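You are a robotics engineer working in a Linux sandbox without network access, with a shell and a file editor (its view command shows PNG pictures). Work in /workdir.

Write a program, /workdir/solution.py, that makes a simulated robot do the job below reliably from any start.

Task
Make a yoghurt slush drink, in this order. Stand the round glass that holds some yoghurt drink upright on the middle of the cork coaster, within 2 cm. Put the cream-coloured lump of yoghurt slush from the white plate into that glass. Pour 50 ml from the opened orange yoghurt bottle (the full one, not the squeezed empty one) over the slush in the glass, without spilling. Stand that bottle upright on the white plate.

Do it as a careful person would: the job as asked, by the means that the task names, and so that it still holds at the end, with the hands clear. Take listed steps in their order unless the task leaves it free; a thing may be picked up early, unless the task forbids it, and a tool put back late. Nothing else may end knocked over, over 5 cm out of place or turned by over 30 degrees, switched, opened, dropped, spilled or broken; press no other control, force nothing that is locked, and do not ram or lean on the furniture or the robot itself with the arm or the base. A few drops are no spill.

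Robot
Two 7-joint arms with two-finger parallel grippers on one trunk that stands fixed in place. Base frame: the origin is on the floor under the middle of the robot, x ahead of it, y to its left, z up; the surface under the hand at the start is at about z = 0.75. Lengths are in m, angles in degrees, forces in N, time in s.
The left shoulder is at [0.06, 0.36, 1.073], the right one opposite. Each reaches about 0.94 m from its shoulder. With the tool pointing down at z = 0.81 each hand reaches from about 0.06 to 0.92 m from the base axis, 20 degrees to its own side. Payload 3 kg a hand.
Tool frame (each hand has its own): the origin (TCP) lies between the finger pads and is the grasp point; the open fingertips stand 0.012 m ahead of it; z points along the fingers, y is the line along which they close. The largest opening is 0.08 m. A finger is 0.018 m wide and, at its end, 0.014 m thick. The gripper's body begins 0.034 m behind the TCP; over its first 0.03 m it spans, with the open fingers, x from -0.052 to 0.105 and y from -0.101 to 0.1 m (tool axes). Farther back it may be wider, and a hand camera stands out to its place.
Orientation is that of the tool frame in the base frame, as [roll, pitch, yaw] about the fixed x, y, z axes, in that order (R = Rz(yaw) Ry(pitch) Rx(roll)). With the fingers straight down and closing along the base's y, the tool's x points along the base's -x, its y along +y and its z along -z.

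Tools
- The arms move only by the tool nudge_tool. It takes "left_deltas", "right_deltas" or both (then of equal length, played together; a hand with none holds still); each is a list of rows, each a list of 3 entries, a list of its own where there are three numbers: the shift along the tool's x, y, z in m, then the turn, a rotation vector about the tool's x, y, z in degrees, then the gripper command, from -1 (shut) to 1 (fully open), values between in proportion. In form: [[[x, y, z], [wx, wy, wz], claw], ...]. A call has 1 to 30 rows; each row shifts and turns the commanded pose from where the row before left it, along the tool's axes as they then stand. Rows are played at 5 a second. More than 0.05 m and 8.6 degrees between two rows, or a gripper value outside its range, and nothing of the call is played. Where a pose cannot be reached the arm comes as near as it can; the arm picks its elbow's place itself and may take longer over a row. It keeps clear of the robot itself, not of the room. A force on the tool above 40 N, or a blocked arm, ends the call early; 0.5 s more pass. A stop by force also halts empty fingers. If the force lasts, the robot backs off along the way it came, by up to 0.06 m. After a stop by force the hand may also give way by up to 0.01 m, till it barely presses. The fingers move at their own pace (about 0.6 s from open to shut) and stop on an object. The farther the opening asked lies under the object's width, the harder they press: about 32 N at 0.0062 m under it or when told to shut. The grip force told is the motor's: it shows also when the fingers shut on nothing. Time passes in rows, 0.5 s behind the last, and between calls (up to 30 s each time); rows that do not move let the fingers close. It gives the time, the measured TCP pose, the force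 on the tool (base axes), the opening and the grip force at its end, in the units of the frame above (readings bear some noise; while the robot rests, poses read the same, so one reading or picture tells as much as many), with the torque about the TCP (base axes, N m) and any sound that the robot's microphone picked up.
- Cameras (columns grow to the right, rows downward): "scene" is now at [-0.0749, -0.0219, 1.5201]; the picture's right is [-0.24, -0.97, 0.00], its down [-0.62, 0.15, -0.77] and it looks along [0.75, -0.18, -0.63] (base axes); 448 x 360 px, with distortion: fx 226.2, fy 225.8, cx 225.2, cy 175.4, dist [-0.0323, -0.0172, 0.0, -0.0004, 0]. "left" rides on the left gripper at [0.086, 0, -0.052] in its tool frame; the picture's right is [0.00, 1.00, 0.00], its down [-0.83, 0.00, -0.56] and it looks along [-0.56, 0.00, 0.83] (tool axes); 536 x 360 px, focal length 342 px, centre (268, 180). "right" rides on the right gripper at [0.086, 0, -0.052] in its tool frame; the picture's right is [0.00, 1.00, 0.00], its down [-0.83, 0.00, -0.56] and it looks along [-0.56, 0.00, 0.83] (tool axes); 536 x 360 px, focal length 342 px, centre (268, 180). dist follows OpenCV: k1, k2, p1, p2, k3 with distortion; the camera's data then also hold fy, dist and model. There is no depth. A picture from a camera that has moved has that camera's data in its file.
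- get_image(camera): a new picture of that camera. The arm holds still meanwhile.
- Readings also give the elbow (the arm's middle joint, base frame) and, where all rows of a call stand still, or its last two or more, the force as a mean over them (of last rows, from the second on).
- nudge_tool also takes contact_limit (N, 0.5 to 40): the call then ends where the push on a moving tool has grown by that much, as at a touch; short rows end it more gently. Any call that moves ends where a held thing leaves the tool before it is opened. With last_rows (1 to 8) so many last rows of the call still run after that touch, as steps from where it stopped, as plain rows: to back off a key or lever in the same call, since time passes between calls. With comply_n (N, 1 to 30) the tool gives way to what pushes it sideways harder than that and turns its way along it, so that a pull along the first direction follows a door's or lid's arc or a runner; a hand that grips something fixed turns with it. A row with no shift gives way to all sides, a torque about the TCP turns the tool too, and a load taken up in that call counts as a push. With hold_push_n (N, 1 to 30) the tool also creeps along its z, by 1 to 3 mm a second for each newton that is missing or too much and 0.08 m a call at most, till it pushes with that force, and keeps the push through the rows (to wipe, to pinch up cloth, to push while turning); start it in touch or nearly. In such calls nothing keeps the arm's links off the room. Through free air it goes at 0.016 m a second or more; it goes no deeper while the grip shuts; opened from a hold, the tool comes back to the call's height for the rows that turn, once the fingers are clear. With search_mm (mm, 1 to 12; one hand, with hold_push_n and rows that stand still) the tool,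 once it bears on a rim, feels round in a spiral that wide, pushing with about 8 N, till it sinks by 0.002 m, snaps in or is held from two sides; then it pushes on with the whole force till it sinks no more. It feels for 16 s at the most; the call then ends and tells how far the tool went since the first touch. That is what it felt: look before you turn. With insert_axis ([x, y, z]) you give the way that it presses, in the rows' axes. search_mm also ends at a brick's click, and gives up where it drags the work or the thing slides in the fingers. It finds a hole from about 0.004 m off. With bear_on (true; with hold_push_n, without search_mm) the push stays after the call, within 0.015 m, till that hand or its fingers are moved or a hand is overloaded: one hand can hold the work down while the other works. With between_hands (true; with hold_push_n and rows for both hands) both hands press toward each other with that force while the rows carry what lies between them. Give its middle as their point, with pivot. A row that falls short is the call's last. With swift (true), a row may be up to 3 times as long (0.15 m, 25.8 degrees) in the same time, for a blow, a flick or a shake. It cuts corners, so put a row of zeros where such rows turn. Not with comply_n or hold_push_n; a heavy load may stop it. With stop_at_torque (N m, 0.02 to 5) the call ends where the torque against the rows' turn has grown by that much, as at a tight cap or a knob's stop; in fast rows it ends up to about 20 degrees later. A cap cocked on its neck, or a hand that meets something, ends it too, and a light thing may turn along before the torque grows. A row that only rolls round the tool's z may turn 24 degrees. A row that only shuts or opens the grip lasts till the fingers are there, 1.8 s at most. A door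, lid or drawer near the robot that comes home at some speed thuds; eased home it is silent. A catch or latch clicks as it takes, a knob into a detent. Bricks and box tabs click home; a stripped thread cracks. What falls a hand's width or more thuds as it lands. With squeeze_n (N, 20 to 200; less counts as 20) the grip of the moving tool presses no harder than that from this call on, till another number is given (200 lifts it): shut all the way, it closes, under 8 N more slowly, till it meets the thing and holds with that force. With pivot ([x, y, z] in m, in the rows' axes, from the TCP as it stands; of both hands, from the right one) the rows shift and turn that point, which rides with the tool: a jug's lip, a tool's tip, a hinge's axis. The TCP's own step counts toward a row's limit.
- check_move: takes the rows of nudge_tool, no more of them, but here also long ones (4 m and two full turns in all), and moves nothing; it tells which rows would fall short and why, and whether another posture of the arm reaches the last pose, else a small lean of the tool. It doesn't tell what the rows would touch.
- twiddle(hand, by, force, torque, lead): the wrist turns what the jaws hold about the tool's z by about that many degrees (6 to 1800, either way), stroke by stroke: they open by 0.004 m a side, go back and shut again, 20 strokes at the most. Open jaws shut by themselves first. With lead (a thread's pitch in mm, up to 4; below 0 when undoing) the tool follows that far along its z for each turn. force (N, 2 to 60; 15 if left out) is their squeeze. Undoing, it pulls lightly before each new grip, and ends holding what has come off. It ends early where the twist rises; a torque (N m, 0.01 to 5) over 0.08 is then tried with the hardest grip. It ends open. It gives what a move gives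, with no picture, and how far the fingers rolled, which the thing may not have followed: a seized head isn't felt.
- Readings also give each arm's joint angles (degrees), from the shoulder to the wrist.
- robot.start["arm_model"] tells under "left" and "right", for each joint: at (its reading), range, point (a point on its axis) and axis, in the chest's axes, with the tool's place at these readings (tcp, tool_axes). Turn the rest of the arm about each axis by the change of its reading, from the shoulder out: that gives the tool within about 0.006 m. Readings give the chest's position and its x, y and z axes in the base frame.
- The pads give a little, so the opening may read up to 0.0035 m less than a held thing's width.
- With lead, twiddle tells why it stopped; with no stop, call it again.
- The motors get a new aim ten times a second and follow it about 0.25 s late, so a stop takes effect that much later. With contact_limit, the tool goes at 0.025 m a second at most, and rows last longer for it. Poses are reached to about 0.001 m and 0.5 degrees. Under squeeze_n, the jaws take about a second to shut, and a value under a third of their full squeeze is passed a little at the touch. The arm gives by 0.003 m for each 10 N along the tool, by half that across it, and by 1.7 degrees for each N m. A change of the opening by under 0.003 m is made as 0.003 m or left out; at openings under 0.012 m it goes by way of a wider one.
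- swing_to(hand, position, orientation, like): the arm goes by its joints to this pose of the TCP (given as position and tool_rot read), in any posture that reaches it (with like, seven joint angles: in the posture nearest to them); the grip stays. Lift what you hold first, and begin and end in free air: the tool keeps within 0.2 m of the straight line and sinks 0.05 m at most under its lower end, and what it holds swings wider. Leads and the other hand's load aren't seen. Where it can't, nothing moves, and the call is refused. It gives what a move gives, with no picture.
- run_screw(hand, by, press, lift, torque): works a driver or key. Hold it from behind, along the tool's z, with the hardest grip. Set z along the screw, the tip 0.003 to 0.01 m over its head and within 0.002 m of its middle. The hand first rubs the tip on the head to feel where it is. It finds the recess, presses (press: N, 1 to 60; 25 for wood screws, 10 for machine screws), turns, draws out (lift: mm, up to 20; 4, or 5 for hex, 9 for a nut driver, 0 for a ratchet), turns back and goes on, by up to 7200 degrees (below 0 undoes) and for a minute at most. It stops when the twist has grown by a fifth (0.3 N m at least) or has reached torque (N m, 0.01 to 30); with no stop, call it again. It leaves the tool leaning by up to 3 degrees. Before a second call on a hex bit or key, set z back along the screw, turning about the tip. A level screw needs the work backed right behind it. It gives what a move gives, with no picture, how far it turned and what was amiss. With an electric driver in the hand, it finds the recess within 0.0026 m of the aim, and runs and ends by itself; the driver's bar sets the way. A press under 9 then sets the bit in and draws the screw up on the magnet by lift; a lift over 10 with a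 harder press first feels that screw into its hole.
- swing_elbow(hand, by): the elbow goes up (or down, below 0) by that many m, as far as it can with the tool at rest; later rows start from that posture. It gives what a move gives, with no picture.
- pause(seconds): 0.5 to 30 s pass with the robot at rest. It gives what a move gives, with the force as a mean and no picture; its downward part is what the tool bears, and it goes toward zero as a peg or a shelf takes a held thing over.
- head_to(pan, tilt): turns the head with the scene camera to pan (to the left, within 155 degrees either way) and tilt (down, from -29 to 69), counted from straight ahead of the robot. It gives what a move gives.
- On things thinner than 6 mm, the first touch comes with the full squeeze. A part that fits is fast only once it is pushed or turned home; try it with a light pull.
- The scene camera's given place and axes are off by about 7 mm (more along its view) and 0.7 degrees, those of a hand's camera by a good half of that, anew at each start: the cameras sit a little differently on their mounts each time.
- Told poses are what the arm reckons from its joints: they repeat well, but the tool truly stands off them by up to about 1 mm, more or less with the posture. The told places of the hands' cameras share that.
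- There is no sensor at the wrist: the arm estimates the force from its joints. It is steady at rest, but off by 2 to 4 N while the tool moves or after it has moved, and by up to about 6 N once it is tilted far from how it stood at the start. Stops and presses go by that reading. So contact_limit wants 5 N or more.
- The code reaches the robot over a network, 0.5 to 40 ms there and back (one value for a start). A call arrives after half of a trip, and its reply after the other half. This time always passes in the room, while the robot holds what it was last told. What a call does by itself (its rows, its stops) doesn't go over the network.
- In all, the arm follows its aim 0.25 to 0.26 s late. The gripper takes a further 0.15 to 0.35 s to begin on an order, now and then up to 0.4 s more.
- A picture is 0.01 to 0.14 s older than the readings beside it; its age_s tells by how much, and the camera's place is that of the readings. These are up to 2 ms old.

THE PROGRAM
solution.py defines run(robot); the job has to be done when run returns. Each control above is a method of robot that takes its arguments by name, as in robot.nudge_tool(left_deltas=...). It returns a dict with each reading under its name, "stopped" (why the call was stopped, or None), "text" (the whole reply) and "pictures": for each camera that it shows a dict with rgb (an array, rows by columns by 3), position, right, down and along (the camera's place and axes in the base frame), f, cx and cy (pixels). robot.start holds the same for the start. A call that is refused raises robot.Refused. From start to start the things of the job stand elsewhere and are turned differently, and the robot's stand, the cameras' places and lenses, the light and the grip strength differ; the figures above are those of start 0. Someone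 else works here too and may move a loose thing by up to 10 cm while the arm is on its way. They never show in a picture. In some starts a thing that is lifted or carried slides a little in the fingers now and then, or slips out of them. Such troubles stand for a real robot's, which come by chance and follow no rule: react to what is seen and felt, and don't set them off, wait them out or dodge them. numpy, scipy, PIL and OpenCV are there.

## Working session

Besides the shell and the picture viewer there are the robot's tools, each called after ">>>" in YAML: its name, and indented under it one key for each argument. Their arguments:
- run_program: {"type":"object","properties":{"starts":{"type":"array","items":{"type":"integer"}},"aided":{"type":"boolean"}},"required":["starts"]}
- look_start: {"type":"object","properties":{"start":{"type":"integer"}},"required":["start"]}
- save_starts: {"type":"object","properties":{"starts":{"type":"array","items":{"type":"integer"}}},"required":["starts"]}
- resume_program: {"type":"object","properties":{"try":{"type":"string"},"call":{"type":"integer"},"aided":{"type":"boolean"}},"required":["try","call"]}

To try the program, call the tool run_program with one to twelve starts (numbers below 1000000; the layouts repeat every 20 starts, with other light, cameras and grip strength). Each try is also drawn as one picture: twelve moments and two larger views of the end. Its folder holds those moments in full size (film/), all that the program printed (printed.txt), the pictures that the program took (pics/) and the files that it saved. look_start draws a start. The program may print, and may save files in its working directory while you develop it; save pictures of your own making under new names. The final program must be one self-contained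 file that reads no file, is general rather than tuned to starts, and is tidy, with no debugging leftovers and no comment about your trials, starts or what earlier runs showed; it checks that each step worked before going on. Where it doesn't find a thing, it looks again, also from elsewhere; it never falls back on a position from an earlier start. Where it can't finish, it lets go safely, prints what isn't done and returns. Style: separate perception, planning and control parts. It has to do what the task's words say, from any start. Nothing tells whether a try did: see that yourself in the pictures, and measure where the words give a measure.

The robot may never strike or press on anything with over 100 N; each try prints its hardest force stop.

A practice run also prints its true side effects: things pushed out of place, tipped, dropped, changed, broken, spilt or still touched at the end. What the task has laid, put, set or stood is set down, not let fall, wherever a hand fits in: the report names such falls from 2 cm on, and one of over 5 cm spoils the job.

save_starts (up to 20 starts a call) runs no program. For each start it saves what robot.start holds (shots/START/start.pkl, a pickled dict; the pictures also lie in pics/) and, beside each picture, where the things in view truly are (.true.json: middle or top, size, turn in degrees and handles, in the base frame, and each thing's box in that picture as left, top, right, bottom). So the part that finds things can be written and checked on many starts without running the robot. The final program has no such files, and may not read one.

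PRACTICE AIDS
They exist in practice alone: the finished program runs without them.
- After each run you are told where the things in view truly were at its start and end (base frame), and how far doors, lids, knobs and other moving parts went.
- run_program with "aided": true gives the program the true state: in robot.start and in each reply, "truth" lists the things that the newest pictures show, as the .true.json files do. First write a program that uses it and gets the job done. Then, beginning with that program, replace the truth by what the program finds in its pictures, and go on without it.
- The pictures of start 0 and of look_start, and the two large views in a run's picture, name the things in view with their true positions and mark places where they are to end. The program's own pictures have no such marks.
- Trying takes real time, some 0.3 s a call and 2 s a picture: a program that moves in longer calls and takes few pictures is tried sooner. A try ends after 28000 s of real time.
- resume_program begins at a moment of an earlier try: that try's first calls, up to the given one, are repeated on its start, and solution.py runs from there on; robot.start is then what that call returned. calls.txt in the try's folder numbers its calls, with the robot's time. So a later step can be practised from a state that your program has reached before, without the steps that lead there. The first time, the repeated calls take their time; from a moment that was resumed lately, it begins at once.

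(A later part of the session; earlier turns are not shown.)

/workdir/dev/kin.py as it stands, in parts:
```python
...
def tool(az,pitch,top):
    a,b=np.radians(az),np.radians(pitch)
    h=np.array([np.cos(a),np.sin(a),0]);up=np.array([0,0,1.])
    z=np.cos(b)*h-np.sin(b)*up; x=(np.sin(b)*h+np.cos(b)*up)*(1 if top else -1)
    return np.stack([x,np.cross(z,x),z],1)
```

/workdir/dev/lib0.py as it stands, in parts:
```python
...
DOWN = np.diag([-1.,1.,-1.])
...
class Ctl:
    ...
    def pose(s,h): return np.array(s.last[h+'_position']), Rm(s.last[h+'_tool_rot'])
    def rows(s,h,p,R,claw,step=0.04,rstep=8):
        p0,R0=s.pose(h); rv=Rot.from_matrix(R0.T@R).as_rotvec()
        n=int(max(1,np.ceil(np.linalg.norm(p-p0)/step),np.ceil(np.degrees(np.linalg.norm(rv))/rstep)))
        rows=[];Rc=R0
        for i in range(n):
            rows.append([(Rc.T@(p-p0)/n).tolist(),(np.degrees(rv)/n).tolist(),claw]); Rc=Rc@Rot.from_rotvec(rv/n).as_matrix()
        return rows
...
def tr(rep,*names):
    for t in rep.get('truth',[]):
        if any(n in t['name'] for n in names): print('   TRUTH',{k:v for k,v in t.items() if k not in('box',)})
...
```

View /workdir/pics/a.png

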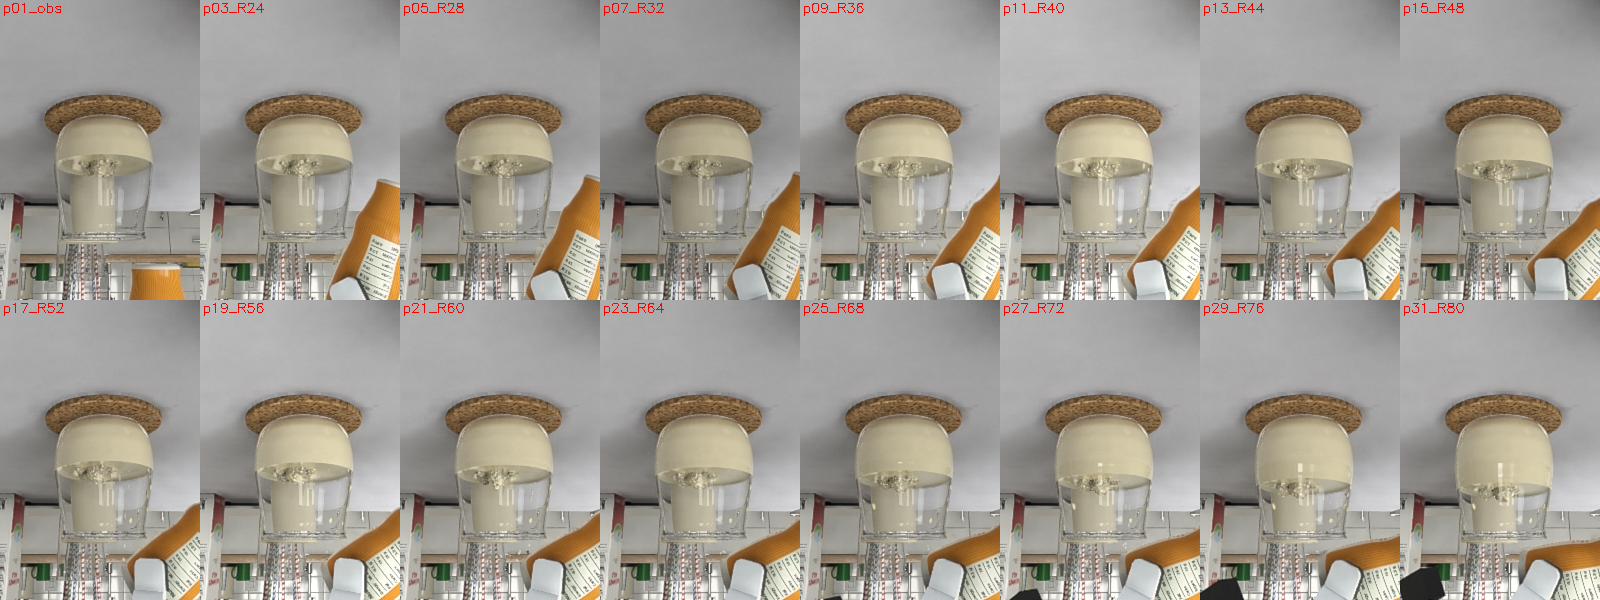

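View /workdir/pics/b.png

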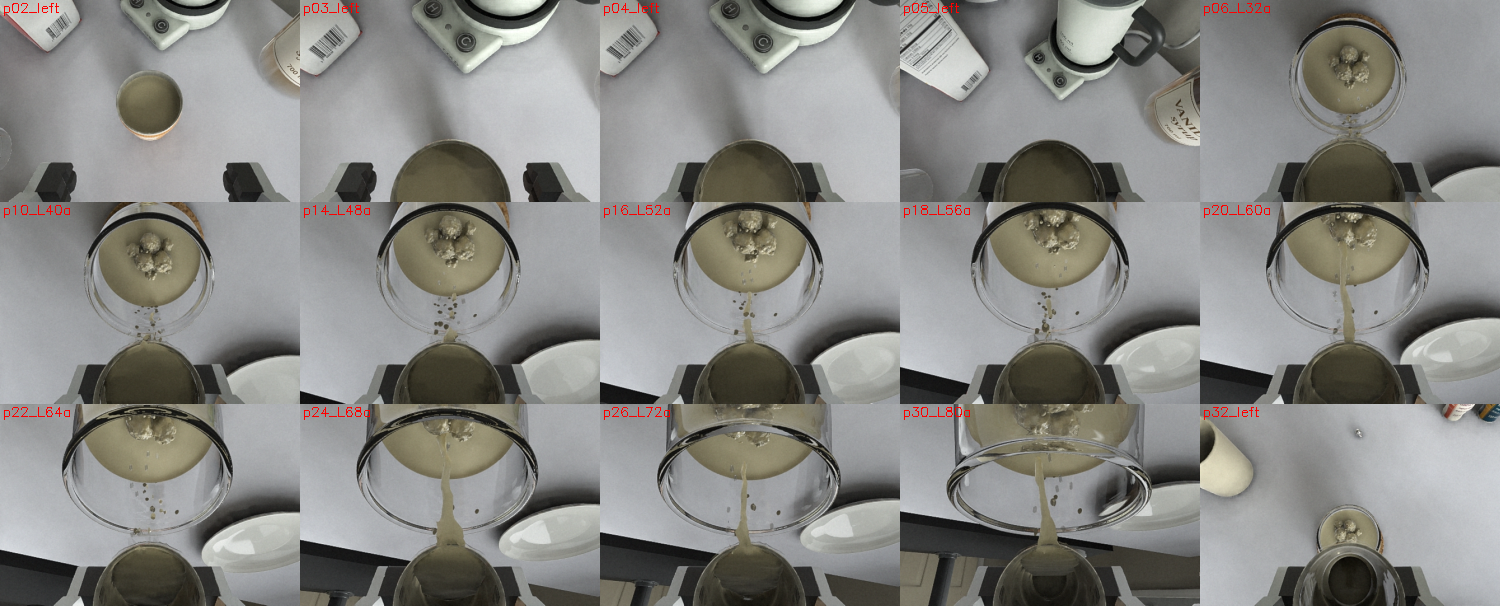

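```bash
cd /workdir; cat dev/lib0.py dev/kin.py > solution.py; cat >> solution.py <<'E'
def both(c,pl,Rl,pr,Rr):
    n=max(len(c.rows('left',np.array(pl),Rl,1)),len(c.rows('right',np.array(pr),Rr,1)))
    out={}
    for h,p,R in(('left',pl,Rl),('right',pr,Rr)):
        p0,R0=c.pose(h); rv=Rot.from_matrix(R0.T@R).as_rotvec(); rows=[];Rc=R0
        for i in range(n):
            rows.append([(Rc.T@(np.array(p)-p0)/n).tolist(),(np.degrees(rv)/n).tolist(),1]); Rc=Rc@Rot.from_rotvec(rv/n).as_matrix()
        out[h+'_deltas']=rows
    c.last=c.r.nudge_tool(**out); print('both',c.last['left_position'],c.last['right_position'],c.last['left_joint angles'],c.last['right_joint angles'],c.last['stopped'])
def run(robot):
    c=Ctl(robot); pickle.dump(robot.start,open('start.pkl','wb'))
    seen={}
    def T(n):
        for t in c.last['truth']:
            k=t['name']; v=np.array(t['centre'])
            if k in('round glass','coaster','lump of yoghurt slush','opened yoghurt bottle','side plate','mug','small bowl'):
                if k in seen and np.linalg.norm(seen[k]-v)>0.004: print('   ##MOVED',k,seen[k],v,t.get('tilt'),c.last['time_s'],c.last['right_position'],c.last['right_grip_width'])
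                seen[k]=v
        return seen.get(n)
    def go(*a,**k):
        r=c.go(*a,**k); T(''); return r
    def pic(cam,name):
        c.pic(cam,name); c.last=robot.pause(seconds=0.5); T('')
    T('')
    R=tool(0,105,0)
    for x,ys in((0.40,(0,1,2)),(0.52,(2,1,0)),(0.64,(0,1,2))):
        for k in ys:
            both(c,[x,0.12+0.15*k,1.2],R,[x,-0.38+0.15*k,1.2],R); T('')
            c.pic('left','svL'); c.pic('right','svR')
    both(c,[0.4,0.45,1.2],DOWN,[0.55,-0.2,1.1],DOWN); pic('scene','scene')
    for attempt in range(3):
        R=tool(10,78,0); z=R[:,2]
        for d in (0.16,0.09,0.04):
            g=T('round glass'); gp=np.array([g[0],g[1],0.829])
            go('right',gp-d*z,R); pic('right',f'glass{d}')
        g=T('round glass')
        if np.linalg.norm(g[:2]-gp[:2])>0.003: continue
        go('right',gp,R,step=0.015); go('right',gp,R,claw=-1,squeeze_n=25); robot.pause(seconds=1)
        for dz in (0.01,0.03,0.06,0.125): go('right',gp+[0,0,dz],R,step=0.01)
        pic('right','glassheld')
        if c.last['right_grip_width']>0.05: break
        go('right',c.pose('right')[0],R,claw=1)
    co=T('coaster'); p0=c.pose('right')[0]; p1=np.array([co[0],co[1],p0[2]])
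    for f in (0.33,0.66,1): go('right',p0+f*(p1-p0),R,step=0.02)
    pic('right','overcoaster')
    for dz in (0.06,0.02):
        co=T('coaster'); off=T('round glass')-c.pose('right')[0]
        go('right',np.array([co[0],co[1],0.802+dz])-off,R,step=0.02); pic('right','overcoaster')
    go('right',c.pose('right')[0]-[0,0,0.025],R,step=0.003,contact_limit=6)
    p=c.pose('right')[0]
    go('right',p,R,claw=1); go('right',p+[0,0,0.06],R); pic('right','placed'); go('right',p+[0,0,0.12],R)
    for attempt in range(3):
        for d in (0.17,0.10,0.05):
            l=T('lump of yoghurt slush'); lp=np.array([l[0],l[1],l[2]+0.005])
            go('right',lp+[0,0,d],DOWN); pic('right',f'lump{d}')
        if np.linalg.norm(T('lump of yoghurt slush')-l)>0.003: continue
        go('right',lp,DOWN,step=0.02); go('right',lp,DOWN,claw=-1,squeeze_n=20); robot.pause(seconds=1)
        for dz in (0.01,0.03,0.06,0.13): go('right',lp+[0,0,dz],DOWN,step=0.01)
        pic('right','lumpheld')
        if c.last['right_grip_width']>0.03: break
        go('right',c.pose('right')[0],DOWN,claw=1)
    g=T('round glass'); p0=c.pose('right')[0]; p1=np.array([g[0],g[1],p0[2]])
    for f in (0.33,0.66,1): go('right',p0+f*(p1-p0),DOWN,step=0.02)
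    pic('right','lumpover')
    g=T('round glass'); off=T('lump of yoghurt slush')-c.pose('right')[0]
    e=np.random.default_rng(int(robot.start['left_position'][0]*1e4)).uniform(0,6.28); e=0.003*np.array([np.cos(e),np.sin(e)])
    print('##OFFSET',e)
    go('right',[g[0]-off[0]+e[0],g[1]-off[1]+e[1],0.864],DOWN,step=0.005,contact_limit=5); pic('right','lumpin'); tr(c.last,'lump','round')
    go('right',c.pose('right')[0],DOWN,claw=1); go('right',c.pose('right')[0]+[0,0,0.07],DOWN); pic('right','done'); tr(c.last,'lump','round')
E
```

```text
(no output)
```

>>> run_program:
  starts: [2,3,5,6,9,13,17,18]
  aided: true

```text
start 2: the program ran to its end; ended at 87 s after 95 calls; force stops 0; side effects: none; picture: runs/006_start2/film.png
truly, at the start (base frame, m): round glass middle [0.802, -0.159, 0.796], turned -90.0 degrees; coaster middle [0.565, 0.09, 0.753], turned -61.0 degrees; lump of yoghurt slush middle [0.44, -0.23, 0.777], turned -90.0 degrees; opened yoghurt bottle middle [0.706, -0.084, 0.799], turned 86.0 degrees; side plate middle [0.44, -0.23, 0.76], turned -90.0 degrees; mug middle [0.52, 0.245, 0.797], turned 110.0 degrees; syrup pump middle [0.868, 0.195, 0.959], slid to -0.0 (shut 0.0, open 0.013); lid middle [0.685, 0.45, 0.981], turned -78.0 degrees; crumpled foil lid middle [0.701, 0.082, 0.753], turned -38.0 degrees; tall glass middle [0.54, 0.35, 0.825], turned -90.0 degrees; green ice cream ball middle [0.581, -0.388, 0.779], turned -50.0 degrees; blue ice cream ball middle [0.563, -0.42, 0.779], turned -10.0 degrees; foil lid of the white yoghurt bottle middle [0.829, -0.04, 0.846]; green ice cream ball middle [0.618, -0.388, 0.779], turned -90.0 degrees; blue ice cream ball middle [0.58, -0.408, 0.767], turned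 110.0 degrees; paper straw middle [0.522, 0.431, 0.858], turned -84.0 degrees
truly, at the end (base frame, m): round glass middle [0.564, 0.089, 0.802], turned -90.0 degrees; coaster middle [0.565, 0.09, 0.753], turned -61.0 degrees; lump of yoghurt slush middle [0.568, 0.087, 0.781], turned -73.0 degrees; opened yoghurt bottle middle [0.706, -0.084, 0.799], turned 86.0 degrees; side plate middle [0.44, -0.23, 0.76], turned -90.0 degrees; mug middle [0.52, 0.245, 0.797], turned 110.0 degrees; crumpled foil lid middle [0.701, 0.082, 0.753], turned -38.0 degrees; tall glass middle [0.54, 0.35, 0.825], turned -90.0 degrees; foil lid of the white yoghurt bottle middle [0.829, -0.04, 0.846]; syrup pump middle [0.868, 0.195, 0.959], slid to -0.0 (shut 0.0, open 0.013); white yoghurt bottle middle [0.826, -0.041, 0.799], turned 110.0 degrees; paper straw middle [0.522, 0.431, 0.858], turned -84.0 degrees; vanilla syrup bottle middle [0.885, 0.195, 0.838], turned -90.0 degrees; paper straw middle [0.535, 0.435, 0.858], turned -50.0 degrees; paper straw middle [0.495, 0.48, 0.858], turned 145.0 degrees; foil lid of the dark blue yoghurt bottle middle [0.859, -0.098, 0.846]
truly, parts that move: syrup pump slides from 0 (shut) to 13 (open) mm: -0 at the start, -0 to -0 on the way, -0 at the end; cold key of the frother slides from 0 (shut) to 2 (open) mm: -0 at the start, -0 to -0 on the way, -0 at the end
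.837] [ 0.44  -0.23   0.908] 0 73.5 [0.44, -0.2296, 0.9126] 0.0578
go right [ 0.4808 -0.1244  0.9124] err [ 0.6  0.1 -0.2] 0.3 F [0.5, 1.0, 0.0] T [-0.09, -0.08, 0.06] w 0.0578 t 76.2 [20.1, 3.9, 9.1, 140.4, -1.5, 35.7, 30.4] []
   ##MOVED lump of yoghurt slush [ 0.44  -0.229  0.908] [ 0.482 -0.124  0.908] 0 76.2 [0.4814, -0.1243, 0.9122] 0.0578
go right [ 0.5218 -0.0193  0.9124] err [ 0.6 -0.5 -0.3] 0.33 F [-0.8, -0.1, -0.4] T [0.05, -0.06, -0.11] w 0.0578 t 78.0 [25.3, 17.1, 11.2, 121.5, -4.7, 42.1, 39.6] []
   ##MOVED lump of yoghurt slush [ 0.482 -0.124  0.908] [ 0.523 -0.02   0.907] 0 78.0 [0.5224, -0.0198, 0.9121] 0.0578
go right [0.564  0.089  0.9124] err [ 0.6 -1.4  1.1] 0.37 F [1.5, 0.5, -0.8] T [-0.07, 0.09, -0.11] w 0.0578 t 79.7 [31.8, 32.1, 11.3, 97.5, -7.6, 50.8, 46.3] []
   ##MOVED lump of yoghurt slush [ 0.523 -0.02   0.907] [0.565 0.088 0.909] 1 79.7 [0.5646, 0.0876, 0.9135] 0.0578
##OFFSET [ 0.00289384 -0.000791  ]
go right [0.5664 0.088  0.864 ] err [-0.6  0.6  0.4] 0.25 F [-0.1, 0.3, 0.4] T [0.06, 0.08, -0.2] w 0.0578 t 83.2 [32.5, 37.0, 10.3, 97.2, -8.8, 46.6, 47.0] []
   ##MOVED lump of yoghurt slush [0.565 0.088 0.909] [0.566 0.089 0.86 ] 0 83.2 [0.5658, 0.0886, 0.8644] 0.0578
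   TRUTH {'name': 'round glass', 'centre': [0.564, 0.089, 0.802], 'size': [0.081, 0.08, 0.092], 'yaw': -90.0, 'tilt': 0, 'foot_top_z': [0.756, 0.848]}
   TRUTH {'name': 'lump of yoghurt slush', 'centre': [0.566, 0.089, 0.86], 'size': [0.059, 0.058, 0.042], 'yaw': -90.0, 'tilt': 0, 'foot_top_z': [0.839, 0.881]}
go right [0.5658 0.0884 0.8644] err [0.  0.  0.1] 0.22 F [-0.1, 0.3, 0.8] T [0.06, 0.08, -0.22] w 0.0796 t 85.5 [32.5, 37.0, 10.3, 97.2, -8.8, 46.7, 47.0] []
   ##MOVED lump of yoghurt slush [0.566 0.089 0.86 ] [0.57  0.085 0.783] 4 85.5 [0.5658, 0.0884, 0.8645] 0.0796
go right [0.5658 0.0884 0.9345] err [ 0.1 -1.3 -0.7] 0.33 F [0.5, -0.6, -0.3] T [0.11, 0.03, -0.26] w 0.0796 t 86.4 [31.6, 30.6, 11.4, 96.8, -7.1, 53.1, 45.8] []
   ##MOVED lump of yoghurt slush [0.57  0.085 0.783] [0.564 0.089 0.783] 2 86.4 [0.5659, 0.0871, 0.9338] 0.0796
   ##MOVED lump of yoghurt slush [0.564 0.089 0.783] [0.568 0.087 0.781] 2 87.5 [0.5662, 0.0883, 0.9344] 0.0796
   TRUTH {'name': 'round glass', 'centre': [0.564, 0.089, 0.802], 'size': [0.081, 0.08, 0.092], 'yaw': -90.0, 'tilt': 0, 'foot_top_z': [0.756, 0.848]}
   TRUTH {'name': 'lump of yoghurt slush', 'centre': [0.568, 0.087, 0.781], 'size': [0.059, 0.058, 0.042], 'yaw': -73.0, 'tilt': 2, 'foot_top_z': [0.759, 0.804]}

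start 3: the program ran to its end; ended at 84 s after 95 calls; force stops 0; side effects: none; picture: runs/006_start3/film.png
truly, at the start (base frame, m): round glass middle [0.852, -0.109, 0.796], turned -90.0 degrees; coaster middle [0.746, 0.036, 0.753], turned 170.0 degrees; lump of yoghurt slush middle [0.49, -0.18, 0.777], turned -90.0 degrees; opened yoghurt bottle middle [0.514, 0.131, 0.799], turned 5.0 degrees; side plate middle [0.49, -0.18, 0.76], turned -90.0 degrees; blue ice cream ball middle [0.613, -0.37, 0.779], turned -10.0 degrees; green ice cream ball middle [0.631, -0.338, 0.779], turned -50.0 degrees; bar spoon middle [0.525, -0.46, 0.754], turned 88.0 degrees; blue ice cream ball middle [0.63, -0.358, 0.767], turned 110.0 degrees; green ice cream ball middle [0.628, -0.383, 0.767], turned 150.0 degrees; green ice cream ball middle [0.668, -0.338, 0.779], turned -90.0 degrees; small bowl middle [0.65, -0.37, 0.773], turned -90.0 degrees; green ice cream ball middle [0.65, -0.345, 0.767], turned 70.0 degrees; green ice cream ball middle [0.65, -0.37, 0.767], turned -90.0 degrees; green ice cream ball middle [0.649, -0.395, 0.767], turned -50.0 degrees; green ice cream ball middle [0.668, -0.402, 0.779], turned -170.0 degrees
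truly, at the end (base frame, m): round glass middle [0.745, 0.038, 0.802], turned -90.0 degrees; coaster middle [0.746, 0.036, 0.753], turned 170.0 degrees; lump of yoghurt slush middle [0.748, 0.034, 0.781], turned -95.0 degrees; opened yoghurt bottle middle [0.514, 0.131, 0.799], turned 5.0 degrees; side plate middle [0.49, -0.18, 0.76], turned -90.0 degrees; foil lid of the white yoghurt bottle middle [0.879, 0.01, 0.846]; white yoghurt bottle middle [0.876, 0.009, 0.799], turned 110.0 degrees; crumpled foil lid middle [0.751, 0.132, 0.753], turned -38.0 degrees; foil lid of the dark blue yoghurt bottle middle [0.909, -0.048, 0.846]; foil lid of the frosted yoghurt bottle middle [0.939, -0.001, 0.846]; dark blue yoghurt bottle middle [0.906, -0.048, 0.799], turned 99.0 degrees; frosted yoghurt bottle middle [0.936, -0.001, 0.799], turned 100.0 degrees; syrup pump middle [0.918, 0.245, 0.959], slid to -0.0 (shut 0.0, open 0.013); vanilla syrup bottle middle [0.935, 0.245, 0.838], turned -90.0 degrees; mug middle [0.57, 0.295, 0.797], turned 110.0 degrees; paper straw middle [0.545, 0.53, 0.858], turned 145.0 degrees
truly, parts that move: syrup pump slides from 0 (shut) to 13 (open) mm: -0 at the start, -0 to -0 on the way, -0 at the end; cold key of the frother slides from 0 (shut) to 2 (open) mm: -0 at the start, -0 to -0 on the way, -0 at the end
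 0.49  -0.18   0.837] [ 0.49  -0.18   0.907] 0 68.6 [0.4901, -0.18, 0.912] 0.0576
go right [ 0.5747 -0.1083  0.9119] err [ 0.3 -0.4  0.1] 0.4 F [-0.3, 0.6, -1.2] T [-0.02, -0.14, -0.08] w 0.0576 t 71.3 [15.3, 17.0, 11.0, 121.8, -5.3, 41.8, 29.8] []
   ##MOVED lump of yoghurt slush [ 0.49  -0.18   0.906] [ 0.575 -0.108  0.907] 0 71.3 [0.575, -0.1087, 0.912] 0.0576
go right [ 0.6591 -0.0367  0.9119] err [0.9 0.6 0.3] 0.3 F [-0.7, 2.8, -1.4] T [-0.21, -0.03, -0.11] w 0.0576 t 73.0 [19.5, 33.4, 10.4, 95.4, -7.5, 51.6, 32.9] []
   ##MOVED lump of yoghurt slush [ 0.575 -0.108  0.907] [ 0.66  -0.035  0.907] 0 73.0 [0.66, -0.0361, 0.9122] 0.0576
go right [0.746  0.037  0.9119] err [-0.8 -1.5 -0.3] 0.14 F [0.3, 0.2, -0.7] T [0.07, 0.04, -0.01] w 0.0576 t 75.5 [25.4, 59.4, 9.2, 49.8, -8.2, 71.4, 32.8] []
   ##MOVED lump of yoghurt slush [ 0.66  -0.035  0.907] [0.745 0.036 0.906] 0 75.5 [0.7452, 0.0355, 0.9116] 0.0576
##OFFSET [-0.00163344  0.00251632]
go right [0.7446 0.0391 0.864 ] err [-0.7 -0.  -0.7] 0.1 F [0.0, 1.9, 1.3] T [-0.15, 0.01, -0.12] w 0.0576 t 79.0 [25.9, 63.0, 8.8, 50.2, -8.4, 67.3, 33.2] []
   ##MOVED lump of yoghurt slush [0.745 0.036 0.906] [0.744 0.04  0.858] 0 79.0 [0.7439, 0.0391, 0.8633] 0.0576
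   TRUTH {'name': 'round glass', 'centre': [0.745, 0.037, 0.802], 'size': [0.081, 0.08, 0.092], 'yaw': -91.0, 'tilt': 0, 'foot_top_z': [0.756, 0.849]}
   TRUTH {'name': 'lump of yoghurt slush', 'centre': [0.744, 0.04, 0.858], 'size': [0.059, 0.058, 0.042], 'yaw': -90.0, 'tilt': 0, 'foot_top_z': [0.837, 0.879]}
go right [0.7439 0.0394 0.8636] err [0. 0. 0.] 0.1 F [-0.2, 2.3, 2.0] T [-0.16, 0.03, -0.12] w 0.0796 t 81.3 [25.9, 63.0, 8.8, 50.2, -8.4, 67.3, 33.2] []
   ##MOVED lump of yoghurt slush [0.744 0.04  0.858] [0.751 0.036 0.783] 6 81.3 [0.7439, 0.0394, 0.8636] 0.0796
go right [0.7439 0.0394 0.9336] err [ 0.2  1.  -1. ] 0.1 F [-1.1, 2.5, 0.2] T [-0.15, -0.1, -0.06] w 0.0796 t 82.9 [26.1, 59.2, 8.9, 47.0, -7.8, 74.4, 32.9] []
   ##MOVED lump of yoghurt slush [0.751 0.036 0.783] [0.745 0.038 0.781] 2 82.9 [0.7441, 0.0404, 0.9326] 0.0796
   ##MOVED lump of yoghurt slush [0.745 0.038 0.781] [0.748 0.034 0.781] 0 83.9 [0.7442, 0.0404, 0.933] 0.0796
   TRUTH {'name': 'round glass', 'centre': [0.745, 0.038, 0.802], 'size': [0.081, 0.08, 0.092], 'yaw': -90.0, 'tilt': 0, 'foot_top_z': [0.756, 0.848]}
   TRUTH {'name': 'lump of yoghurt slush', 'centre': [0.748, 0.034, 0.781], 'size': [0.059, 0.058, 0.042], 'yaw': -95.0, 'tilt': 0, 'foot_top_z': [0.76, 0.802]}

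start 5: the program ran to its end; ended at 85 s after 95 calls; force stops 0; side effects: none; picture: runs/006_start5/film.png
truly, at the start (base frame, m): round glass middle [0.802, -0.059, 0.796], turned -90.0 degrees; coaster middle [0.658, -0.002, 0.753], turned 41.0 degrees; lump of yoghurt slush middle [0.44, -0.13, 0.777], turned -90.0 degrees; opened yoghurt bottle middle [0.703, 0.109, 0.799], turned -171.0 degrees; side plate middle [0.44, -0.13, 0.76], turned -90.0 degrees; syrup pump middle [0.868, 0.295, 0.959], slid to -0.0 (shut 0.0, open 0.013); blue ice cream ball middle [0.563, -0.32, 0.779], turned -10.0 degrees; green ice cream ball middle [0.581, -0.288, 0.779], turned -50.0 degrees; green ice cream ball middle [0.618, -0.288, 0.779], turned -90.0 degrees; green ice cream ball middle [0.618, -0.352, 0.779], turned -170.0 degrees; blue ice cream ball middle [0.58, -0.308, 0.767], turned 110.0 degrees; small bowl middle [0.6, -0.32, 0.773], turned -90.0 degrees; blue ice cream ball middle [0.637, -0.321, 0.779], turned -130.0 degrees; green ice cream ball middle [0.578, -0.333, 0.767], turned 150.0 degrees; mug middle [0.52, 0.345, 0.797], turned 110.0 degrees; green ice cream ball middle [0.6, -0.295, 0.767], turned 70.0 degrees
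truly, at the end (base frame, m): round glass middle [0.658, -0.003, 0.802], turned -90.0 degrees; coaster middle [0.658, -0.002, 0.753], turned 41.0 degrees; lump of yoghurt slush middle [0.663, -0.005, 0.783], turned -129.0 degrees; opened yoghurt bottle middle [0.703, 0.109, 0.799], turned -171.0 degrees; side plate middle [0.44, -0.13, 0.76], turned -90.0 degrees; foil lid of the white yoghurt bottle middle [0.829, 0.06, 0.846]; white yoghurt bottle middle [0.826, 0.059, 0.799], turned 110.0 degrees; dark blue yoghurt bottle middle [0.856, 0.002, 0.799], turned 99.0 degrees; foil lid of the frosted yoghurt bottle middle [0.889, 0.049, 0.846]; crumpled foil lid middle [0.701, 0.182, 0.753], turned -38.0 degrees; frosted yoghurt bottle middle [0.886, 0.049, 0.799], turned 100.0 degrees; small bowl middle [0.6, -0.32, 0.773], turned -90.0 degrees; syrup pump middle [0.868, 0.295, 0.959], slid to -0.0 (shut 0.0, open 0.013); paper straw middle [0.522, 0.531, 0.858], turned -84.0 degrees; lid middle [0.685, 0.55, 0.981], turned -78.0 degrees; paper straw middle [0.535, 0.535, 0.858], turned -50.0 degrees
truly, parts that move: syrup pump slides from 0 (shut) to 13 (open) mm: -0 at the start, -0 to -0 on the way, -0 at the end
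, 147.7, 0.8, 34.0, 30.7] []
   ##MOVED lump of yoghurt slush [ 0.44  -0.13   0.837] [ 0.439 -0.13   0.908] 0 71.2 [0.4396, -0.1294, 0.9123] 0.0578
go right [ 0.5113 -0.0872  0.9122] err [0.7 0.4 0.7] 0.1 F [1.3, 0.1, 0.1] T [-0.09, 0.18, -0.09] w 0.0578 t 73.7 [18.0, 10.4, 13.0, 131.4, -3.8, 38.5, 33.8] []
   ##MOVED lump of yoghurt slush [ 0.439 -0.13   0.908] [ 0.512 -0.087  0.908] 0 73.7 [0.512, -0.0868, 0.9129] 0.0578
go right [ 0.5831 -0.0447  0.9122] err [-0.4 -0.4  0.8] 0.0 F [1.3, -0.2, -0.7] T [-0.05, 0.07, 0.0] w 0.0578 t 75.3 [19.6, 22.3, 12.0, 113.6, -6.4, 44.7, 35.3] []
   ##MOVED lump of yoghurt slush [ 0.512 -0.087  0.908] [ 0.582 -0.045  0.908] 0 75.3 [0.5827, -0.0451, 0.913] 0.0578
go right [ 0.657  -0.001   0.9122] err [ 0.  -0.2 -0.5] 0.36 F [1.9, -0.5, 0.0] T [-0.15, 0.07, -0.13] w 0.0575 t 77.4 [22.2, 36.1, 10.7, 91.1, -8.2, 53.4, 35.8] []
   ##MOVED lump of yoghurt slush [ 0.582 -0.045  0.908] [ 0.657 -0.001  0.905] 0 77.4 [0.657, -0.0012, 0.9117] 0.0575
##OFFSET [-0.00296101 -0.00048211]
go right [ 0.6539 -0.0017  0.864 ] err [ 0.1  0.8 -0.4] 0.41 F [1.9, -0.1, -1.0] T [-0.29, 0.04, 0.04] w 0.057 t 81.0 [22.3, 40.0, 10.4, 92.2, -8.4, 48.5, 35.9] []
   ##MOVED lump of yoghurt slush [ 0.657 -0.001  0.905] [ 0.654 -0.001  0.857] 0 81.0 [0.654, -0.0009, 0.8636] 0.057
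   TRUTH {'name': 'round glass', 'centre': [0.657, -0.001, 0.802], 'size': [0.081, 0.08, 0.092], 'yaw': -90.0, 'tilt': 1, 'foot_top_z': [0.756, 0.849]}
   TRUTH {'name': 'lump of yoghurt slush', 'centre': [0.655, -0.001, 0.857], 'size': [0.059, 0.058, 0.042], 'yaw': -99.0, 'tilt': 0, 'foot_top_z': [0.836, 0.878]}
go right [ 0.6543 -0.0012  0.8637] err [-0.1  0.1  0.1] 0.32 F [1.2, -0.9, -1.0] T [-0.13, -0.01, -0.02] w 0.08 t 83.3 [22.7, 39.9, 10.0, 92.3, -8.9, 48.4, 36.4] []
   ##MOVED lump of yoghurt slush [ 0.655 -0.001  0.857] [ 0.658 -0.004  0.782] 3 83.3 [0.6542, -0.0011, 0.8638] 0.08
go right [ 0.6542 -0.0011  0.9338] err [-0.2 -0.5 -0.1] 0.22 F [2.3, 0.3, 0.8] T [-0.22, 0.16, -0.02] w 0.08 t 84.3 [22.1, 34.1, 10.9, 90.9, -7.3, 56.0, 35.3] []
   ##MOVED lump of yoghurt slush [ 0.659 -0.005  0.782] [ 0.663 -0.005  0.783] 6 85.4 [0.6542, -0.0014, 0.9337] 0.08
   TRUTH {'name': 'round glass', 'centre': [0.658, -0.003, 0.802], 'size': [0.081, 0.08, 0.092], 'yaw': -90.0, 'tilt': 0, 'foot_top_z': [0.756, 0.848]}
   TRUTH {'name': 'lump of yoghurt slush', 'centre': [0.663, -0.005, 0.783], 'size': [0.059, 0.058, 0.042], 'yaw': -129.0, 'tilt': 6, 'foot_top_z': [0.758, 0.807]}

start 6: the program ran to its end; ended at 85 s after 95 calls; force stops 0; side effects: none; picture: runs/006_start6/film.png
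truly, at the start (base frame, m): round glass middle [0.802, -0.109, 0.796], turned -90.0 degrees; coaster middle [0.368, 0.17, 0.753], turned -121.0 degrees; lump of yoghurt slush middle [0.44, -0.18, 0.777], turned -90.0 degrees; opened yoghurt bottle middle [0.779, 0.166, 0.799], turned 56.0 degrees; side plate middle [0.44, -0.18, 0.76], turned -90.0 degrees; green ice cream ball middle [0.581, -0.338, 0.779], turned -50.0 degrees; blue ice cream ball middle [0.563, -0.37, 0.779], turned -10.0 degrees; green ice cream ball middle [0.618, -0.338, 0.779], turned -90.0 degrees; blue ice cream ball middle [0.58, -0.358, 0.767], turned 110.0 degrees; green ice cream ball middle [0.6, -0.345, 0.767], turned 70.0 degrees; small bowl middle [0.6, -0.37, 0.773], turned -90.0 degrees; green ice cream ball middle [0.578, -0.383, 0.767], turned 150.0 degrees; green ice cream ball middle [0.6, -0.37, 0.767], turned -90.0 degrees; blue ice cream ball middle [0.637, -0.371, 0.779], turned -130.0 degrees; green ice cream ball middle [0.621, -0.358, 0.767], turned 30.0 degrees; mug middle [0.52, 0.295, 0.797], turned 110.0 degrees
truly, at the end (base frame, m): round glass middle [0.368, 0.17, 0.802], turned -90.0 degrees; coaster middle [0.368, 0.17, 0.753], turned -121.0 degrees; lump of yoghurt slush middle [0.362, 0.173, 0.782], turned -80.0 degrees; opened yoghurt bottle middle [0.779, 0.166, 0.799], turned 56.0 degrees; side plate middle [0.44, -0.18, 0.76], turned -90.0 degrees; mug middle [0.52, 0.295, 0.797], turned 110.0 degrees; tall glass middle [0.54, 0.4, 0.825], turned -90.0 degrees; paper straw middle [0.522, 0.481, 0.858], turned -84.0 degrees; paper straw middle [0.535, 0.485, 0.858], turned -50.0 degrees; lid middle [0.685, 0.5, 0.981], turned -78.0 degrees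; paper straw middle [0.495, 0.53, 0.858], turned 145.0 degrees; paper straw middle [0.502, 0.536, 0.858], turned 134.0 degrees; paper straw middle [0.542, 0.491, 0.858], turned -37.0 degrees; paper straw middle [0.547, 0.499, 0.858], turned -26.0 degrees; paper straw middle [0.55, 0.507, 0.858], turned -14.0 degrees; crumpled foil lid middle [0.701, 0.132, 0.753], turned -38.0 degrees
truly, parts that move: syrup pump slides from 0 (shut) to 13 (open) mm: -0 at the start, -0 to -0 on the way, -0 at the end
8, -0.13] w 0.0576 t 71.0 [25.7, -5.1, -0.3, 151.9, 0.0, 33.3, 25.3] []
   ##MOVED lump of yoghurt slush [ 0.44  -0.18   0.837] [ 0.44  -0.18   0.907] 0 71.0 [0.4402, -0.1796, 0.9114] 0.0576
go right [ 0.4163 -0.0639  0.9123] err [ 0.4  0.6 -0.8] 0.17 F [-0.8, -1.1, 0.3] T [0.2, -0.21, -0.1] w 0.0576 t 73.8 [32.0, 1.3, 7.7, 143.9, -0.2, 34.9, 39.8] []
   ##MOVED lump of yoghurt slush [ 0.44  -0.18   0.907] [ 0.416 -0.063  0.907] 0 73.8 [0.4167, -0.0633, 0.9115] 0.0576
go right [0.3925 0.0518 0.9123] err [-0.2  0.  -0.6] 0.32 F [-0.5, 0.4, -1.4] T [0.0, -0.08, -0.07] w 0.0576 t 75.5 [38.4, 10.6, 12.6, 131.5, -4.0, 37.9, 54.0] []
   ##MOVED lump of yoghurt slush [ 0.416 -0.063  0.907] [0.392 0.052 0.907] 1 75.5 [0.3923, 0.0518, 0.9117] 0.0576
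go right [0.368  0.171  0.9123] err [-0.4 -0.8  0.5] 0.45 F [-0.2, -0.6, -0.7] T [0.06, 0.0, -0.15] w 0.0576 t 77.5 [48.5, 22.6, 11.9, 113.2, -6.9, 44.5, 64.5] []
   ##MOVED lump of yoghurt slush [0.392 0.052 0.907] [0.368 0.17  0.908] 1 77.5 [0.3676, 0.1702, 0.9128] 0.0576
##OFFSET [0.00262046 0.00146054]
go right [0.3705 0.1724 0.864 ] err [-0.8  0.3  0.2] 0.28 F [-1.0, 1.0, -0.3] T [0.03, 0.08, -0.02] w 0.0576 t 81.1 [49.1, 28.2, 11.1, 112.4, -8.1, 40.3, 65.1] []
   ##MOVED lump of yoghurt slush [0.368 0.17  0.908] [0.369 0.173 0.86 ] 0 81.1 [0.3697, 0.1727, 0.8642] 0.0576
   TRUTH {'name': 'round glass', 'centre': [0.368, 0.171, 0.802], 'size': [0.081, 0.08, 0.092], 'yaw': -90.0, 'tilt': 0, 'foot_top_z': [0.756, 0.848]}
   TRUTH {'name': 'lump of yoghurt slush', 'centre': [0.369, 0.173, 0.86], 'size': [0.059, 0.058, 0.042], 'yaw': -90.0, 'tilt': 0, 'foot_top_z': [0.839, 0.881]}
go right [0.3697 0.1726 0.8643] err [0.  0.  0.1] 0.28 F [-0.9, 1.0, 0.3] T [0.03, 0.09, -0.02] w 0.0798 t 83.4 [49.1, 28.2, 11.1, 112.4, -8.1, 40.4, 65.1] []
   ##MOVED lump of yoghurt slush [0.369 0.173 0.86 ] [0.369 0.172 0.782] 4 83.4 [0.3697, 0.1726, 0.8644] 0.0798
go right [0.3697 0.1726 0.9344] err [ 0.3 -0.7 -0.2] 0.28 F [0.0, 0.4, -0.9] T [-0.06, 0.04, 0.01] w 0.0798 t 84.3 [47.9, 21.1, 12.6, 111.9, -5.8, 47.5, 63.6] []
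   ##MOVED lump of yoghurt slush [0.369 0.172 0.782] [0.362 0.173 0.782] 3 84.3 [0.37, 0.1719, 0.9342] 0.0798
   TRUTH {'name': 'round glass', 'centre': [0.368, 0.17, 0.802], 'size': [0.081, 0.08, 0.092], 'yaw': -90.0, 'tilt': 0, 'foot_top_z': [0.756, 0.848]}
   TRUTH {'name': 'lump of yoghurt slush', 'centre': [0.362, 0.173, 0.782], 'size': [0.059, 0.058, 0.042], 'yaw': -80.0, 'tilt': 3, 'foot_top_z': [0.76, 0.804]}

start 9: the program ran to its end; ended at 85 s after 95 calls; force stops 0; side effects: none; picture: runs/006_start9/film.png
truly, at the start (base frame, m): round glass middle [0.802, -0.059, 0.796], turned -90.0 degrees; coaster middle [0.473, 0.099, 0.753], turned -56.0 degrees; lump of yoghurt slush middle [0.44, -0.13, 0.777], turned -90.0 degrees; opened yoghurt bottle middle [0.661, 0.357, 0.799], turned 57.0 degrees; side plate middle [0.44, -0.13, 0.76], turned -90.0 degrees; mug middle [0.52, 0.345, 0.797], turned 110.0 degrees; lid middle [0.685, 0.55, 0.981], turned -78.0 degrees; tall glass middle [0.54, 0.45, 0.825], turned -90.0 degrees; syrup pump middle [0.868, 0.295, 0.959], slid to -0.0 (shut 0.0, open 0.013); paper straw middle [0.523, 0.531, 0.858], turned -84.0 degrees; paper straw middle [0.535, 0.535, 0.858], turned -50.0 degrees; paper straw middle [0.55, 0.557, 0.858], turned -14.0 degrees; crumpled foil lid middle [0.701, 0.182, 0.753], turned -38.0 degrees; paper straw middle [0.548, 0.571, 0.858], turned 15.0 degrees; milk carton middle [0.685, 0.55, 0.866], turned -78.0 degrees; paper straw middle [0.542, 0.582, 0.858], turned 48.0 degrees
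truly, at the end (base frame, m): round glass middle [0.474, 0.099, 0.802], turned -90.0 degrees; coaster middle [0.473, 0.099, 0.753], turned -56.0 degrees; lump of yoghurt slush middle [0.474, 0.1, 0.782], turned -64.0 degrees; opened yoghurt bottle middle [0.661, 0.357, 0.799], turned 57.0 degrees; side plate middle [0.44, -0.13, 0.76], turned -90.0 degrees; mug middle [0.52, 0.345, 0.797], turned 110.0 degrees; crumpled foil lid middle [0.701, 0.182, 0.753], turned -38.0 degrees; lid middle [0.685, 0.55, 0.981], turned -78.0 degrees; foil lid of the white yoghurt bottle middle [0.829, 0.06, 0.846]; paper straw middle [0.523, 0.531, 0.858], turned -84.0 degrees; tall glass middle [0.54, 0.45, 0.825], turned -90.0 degrees; paper straw middle [0.535, 0.535, 0.858], turned -50.0 degrees; paper straw middle [0.495, 0.58, 0.858], turned 145.0 degrees; paper straw middle [0.543, 0.541, 0.858], turned -37.0 degrees; paper straw middle [0.502, 0.586, 0.858], turned 134.0 degrees; white yoghurt bottle middle [0.826, 0.059, 0.799], turned 110.0 degrees
truly, parts that move: syrup pump slides from 0 (shut) to 13 (open) mm: -0 at the start, -0 to -0 on the way, -0 at the end
  -0.13   0.836] [ 0.439 -0.13   0.908] 0 71.8 [0.4397, -0.1303, 0.9126] 0.0576
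go right [ 0.4506 -0.0548  0.9122] err [-0.6  0.8 -0.1] 0.25 F [-1.7, -0.4, -0.2] T [-0.17, -0.48, 0.14] w 0.0576 t 74.1 [27.8, 5.8, 10.3, 137.9, -2.1, 36.4, 39.8] []
   ##MOVED lump of yoghurt slush [ 0.439 -0.13   0.907] [ 0.45  -0.054  0.907] 0 74.1 [0.45, -0.054, 0.9121] 0.0576
go right [0.4616 0.021  0.9122] err [ 0.4 -1.1  0.3] 0.32 F [0.6, 0.8, -0.6] T [-0.13, -0.11, 0.1] w 0.0576 t 75.4 [31.4, 14.0, 12.0, 126.3, -4.3, 40.0, 46.1] []
   ##MOVED lump of yoghurt slush [ 0.45  -0.054  0.907] [0.462 0.02  0.907] 0 75.4 [0.462, 0.0199, 0.9125] 0.0576
go right [0.473  0.099  0.9122] err [ 0.2  0.5 -0.4] 0.14 F [1.2, -0.2, -0.2] T [-0.09, -0.06, -0.05] w 0.0576 t 76.9 [36.2, 23.6, 12.5, 111.7, -6.9, 45.5, 52.7] []
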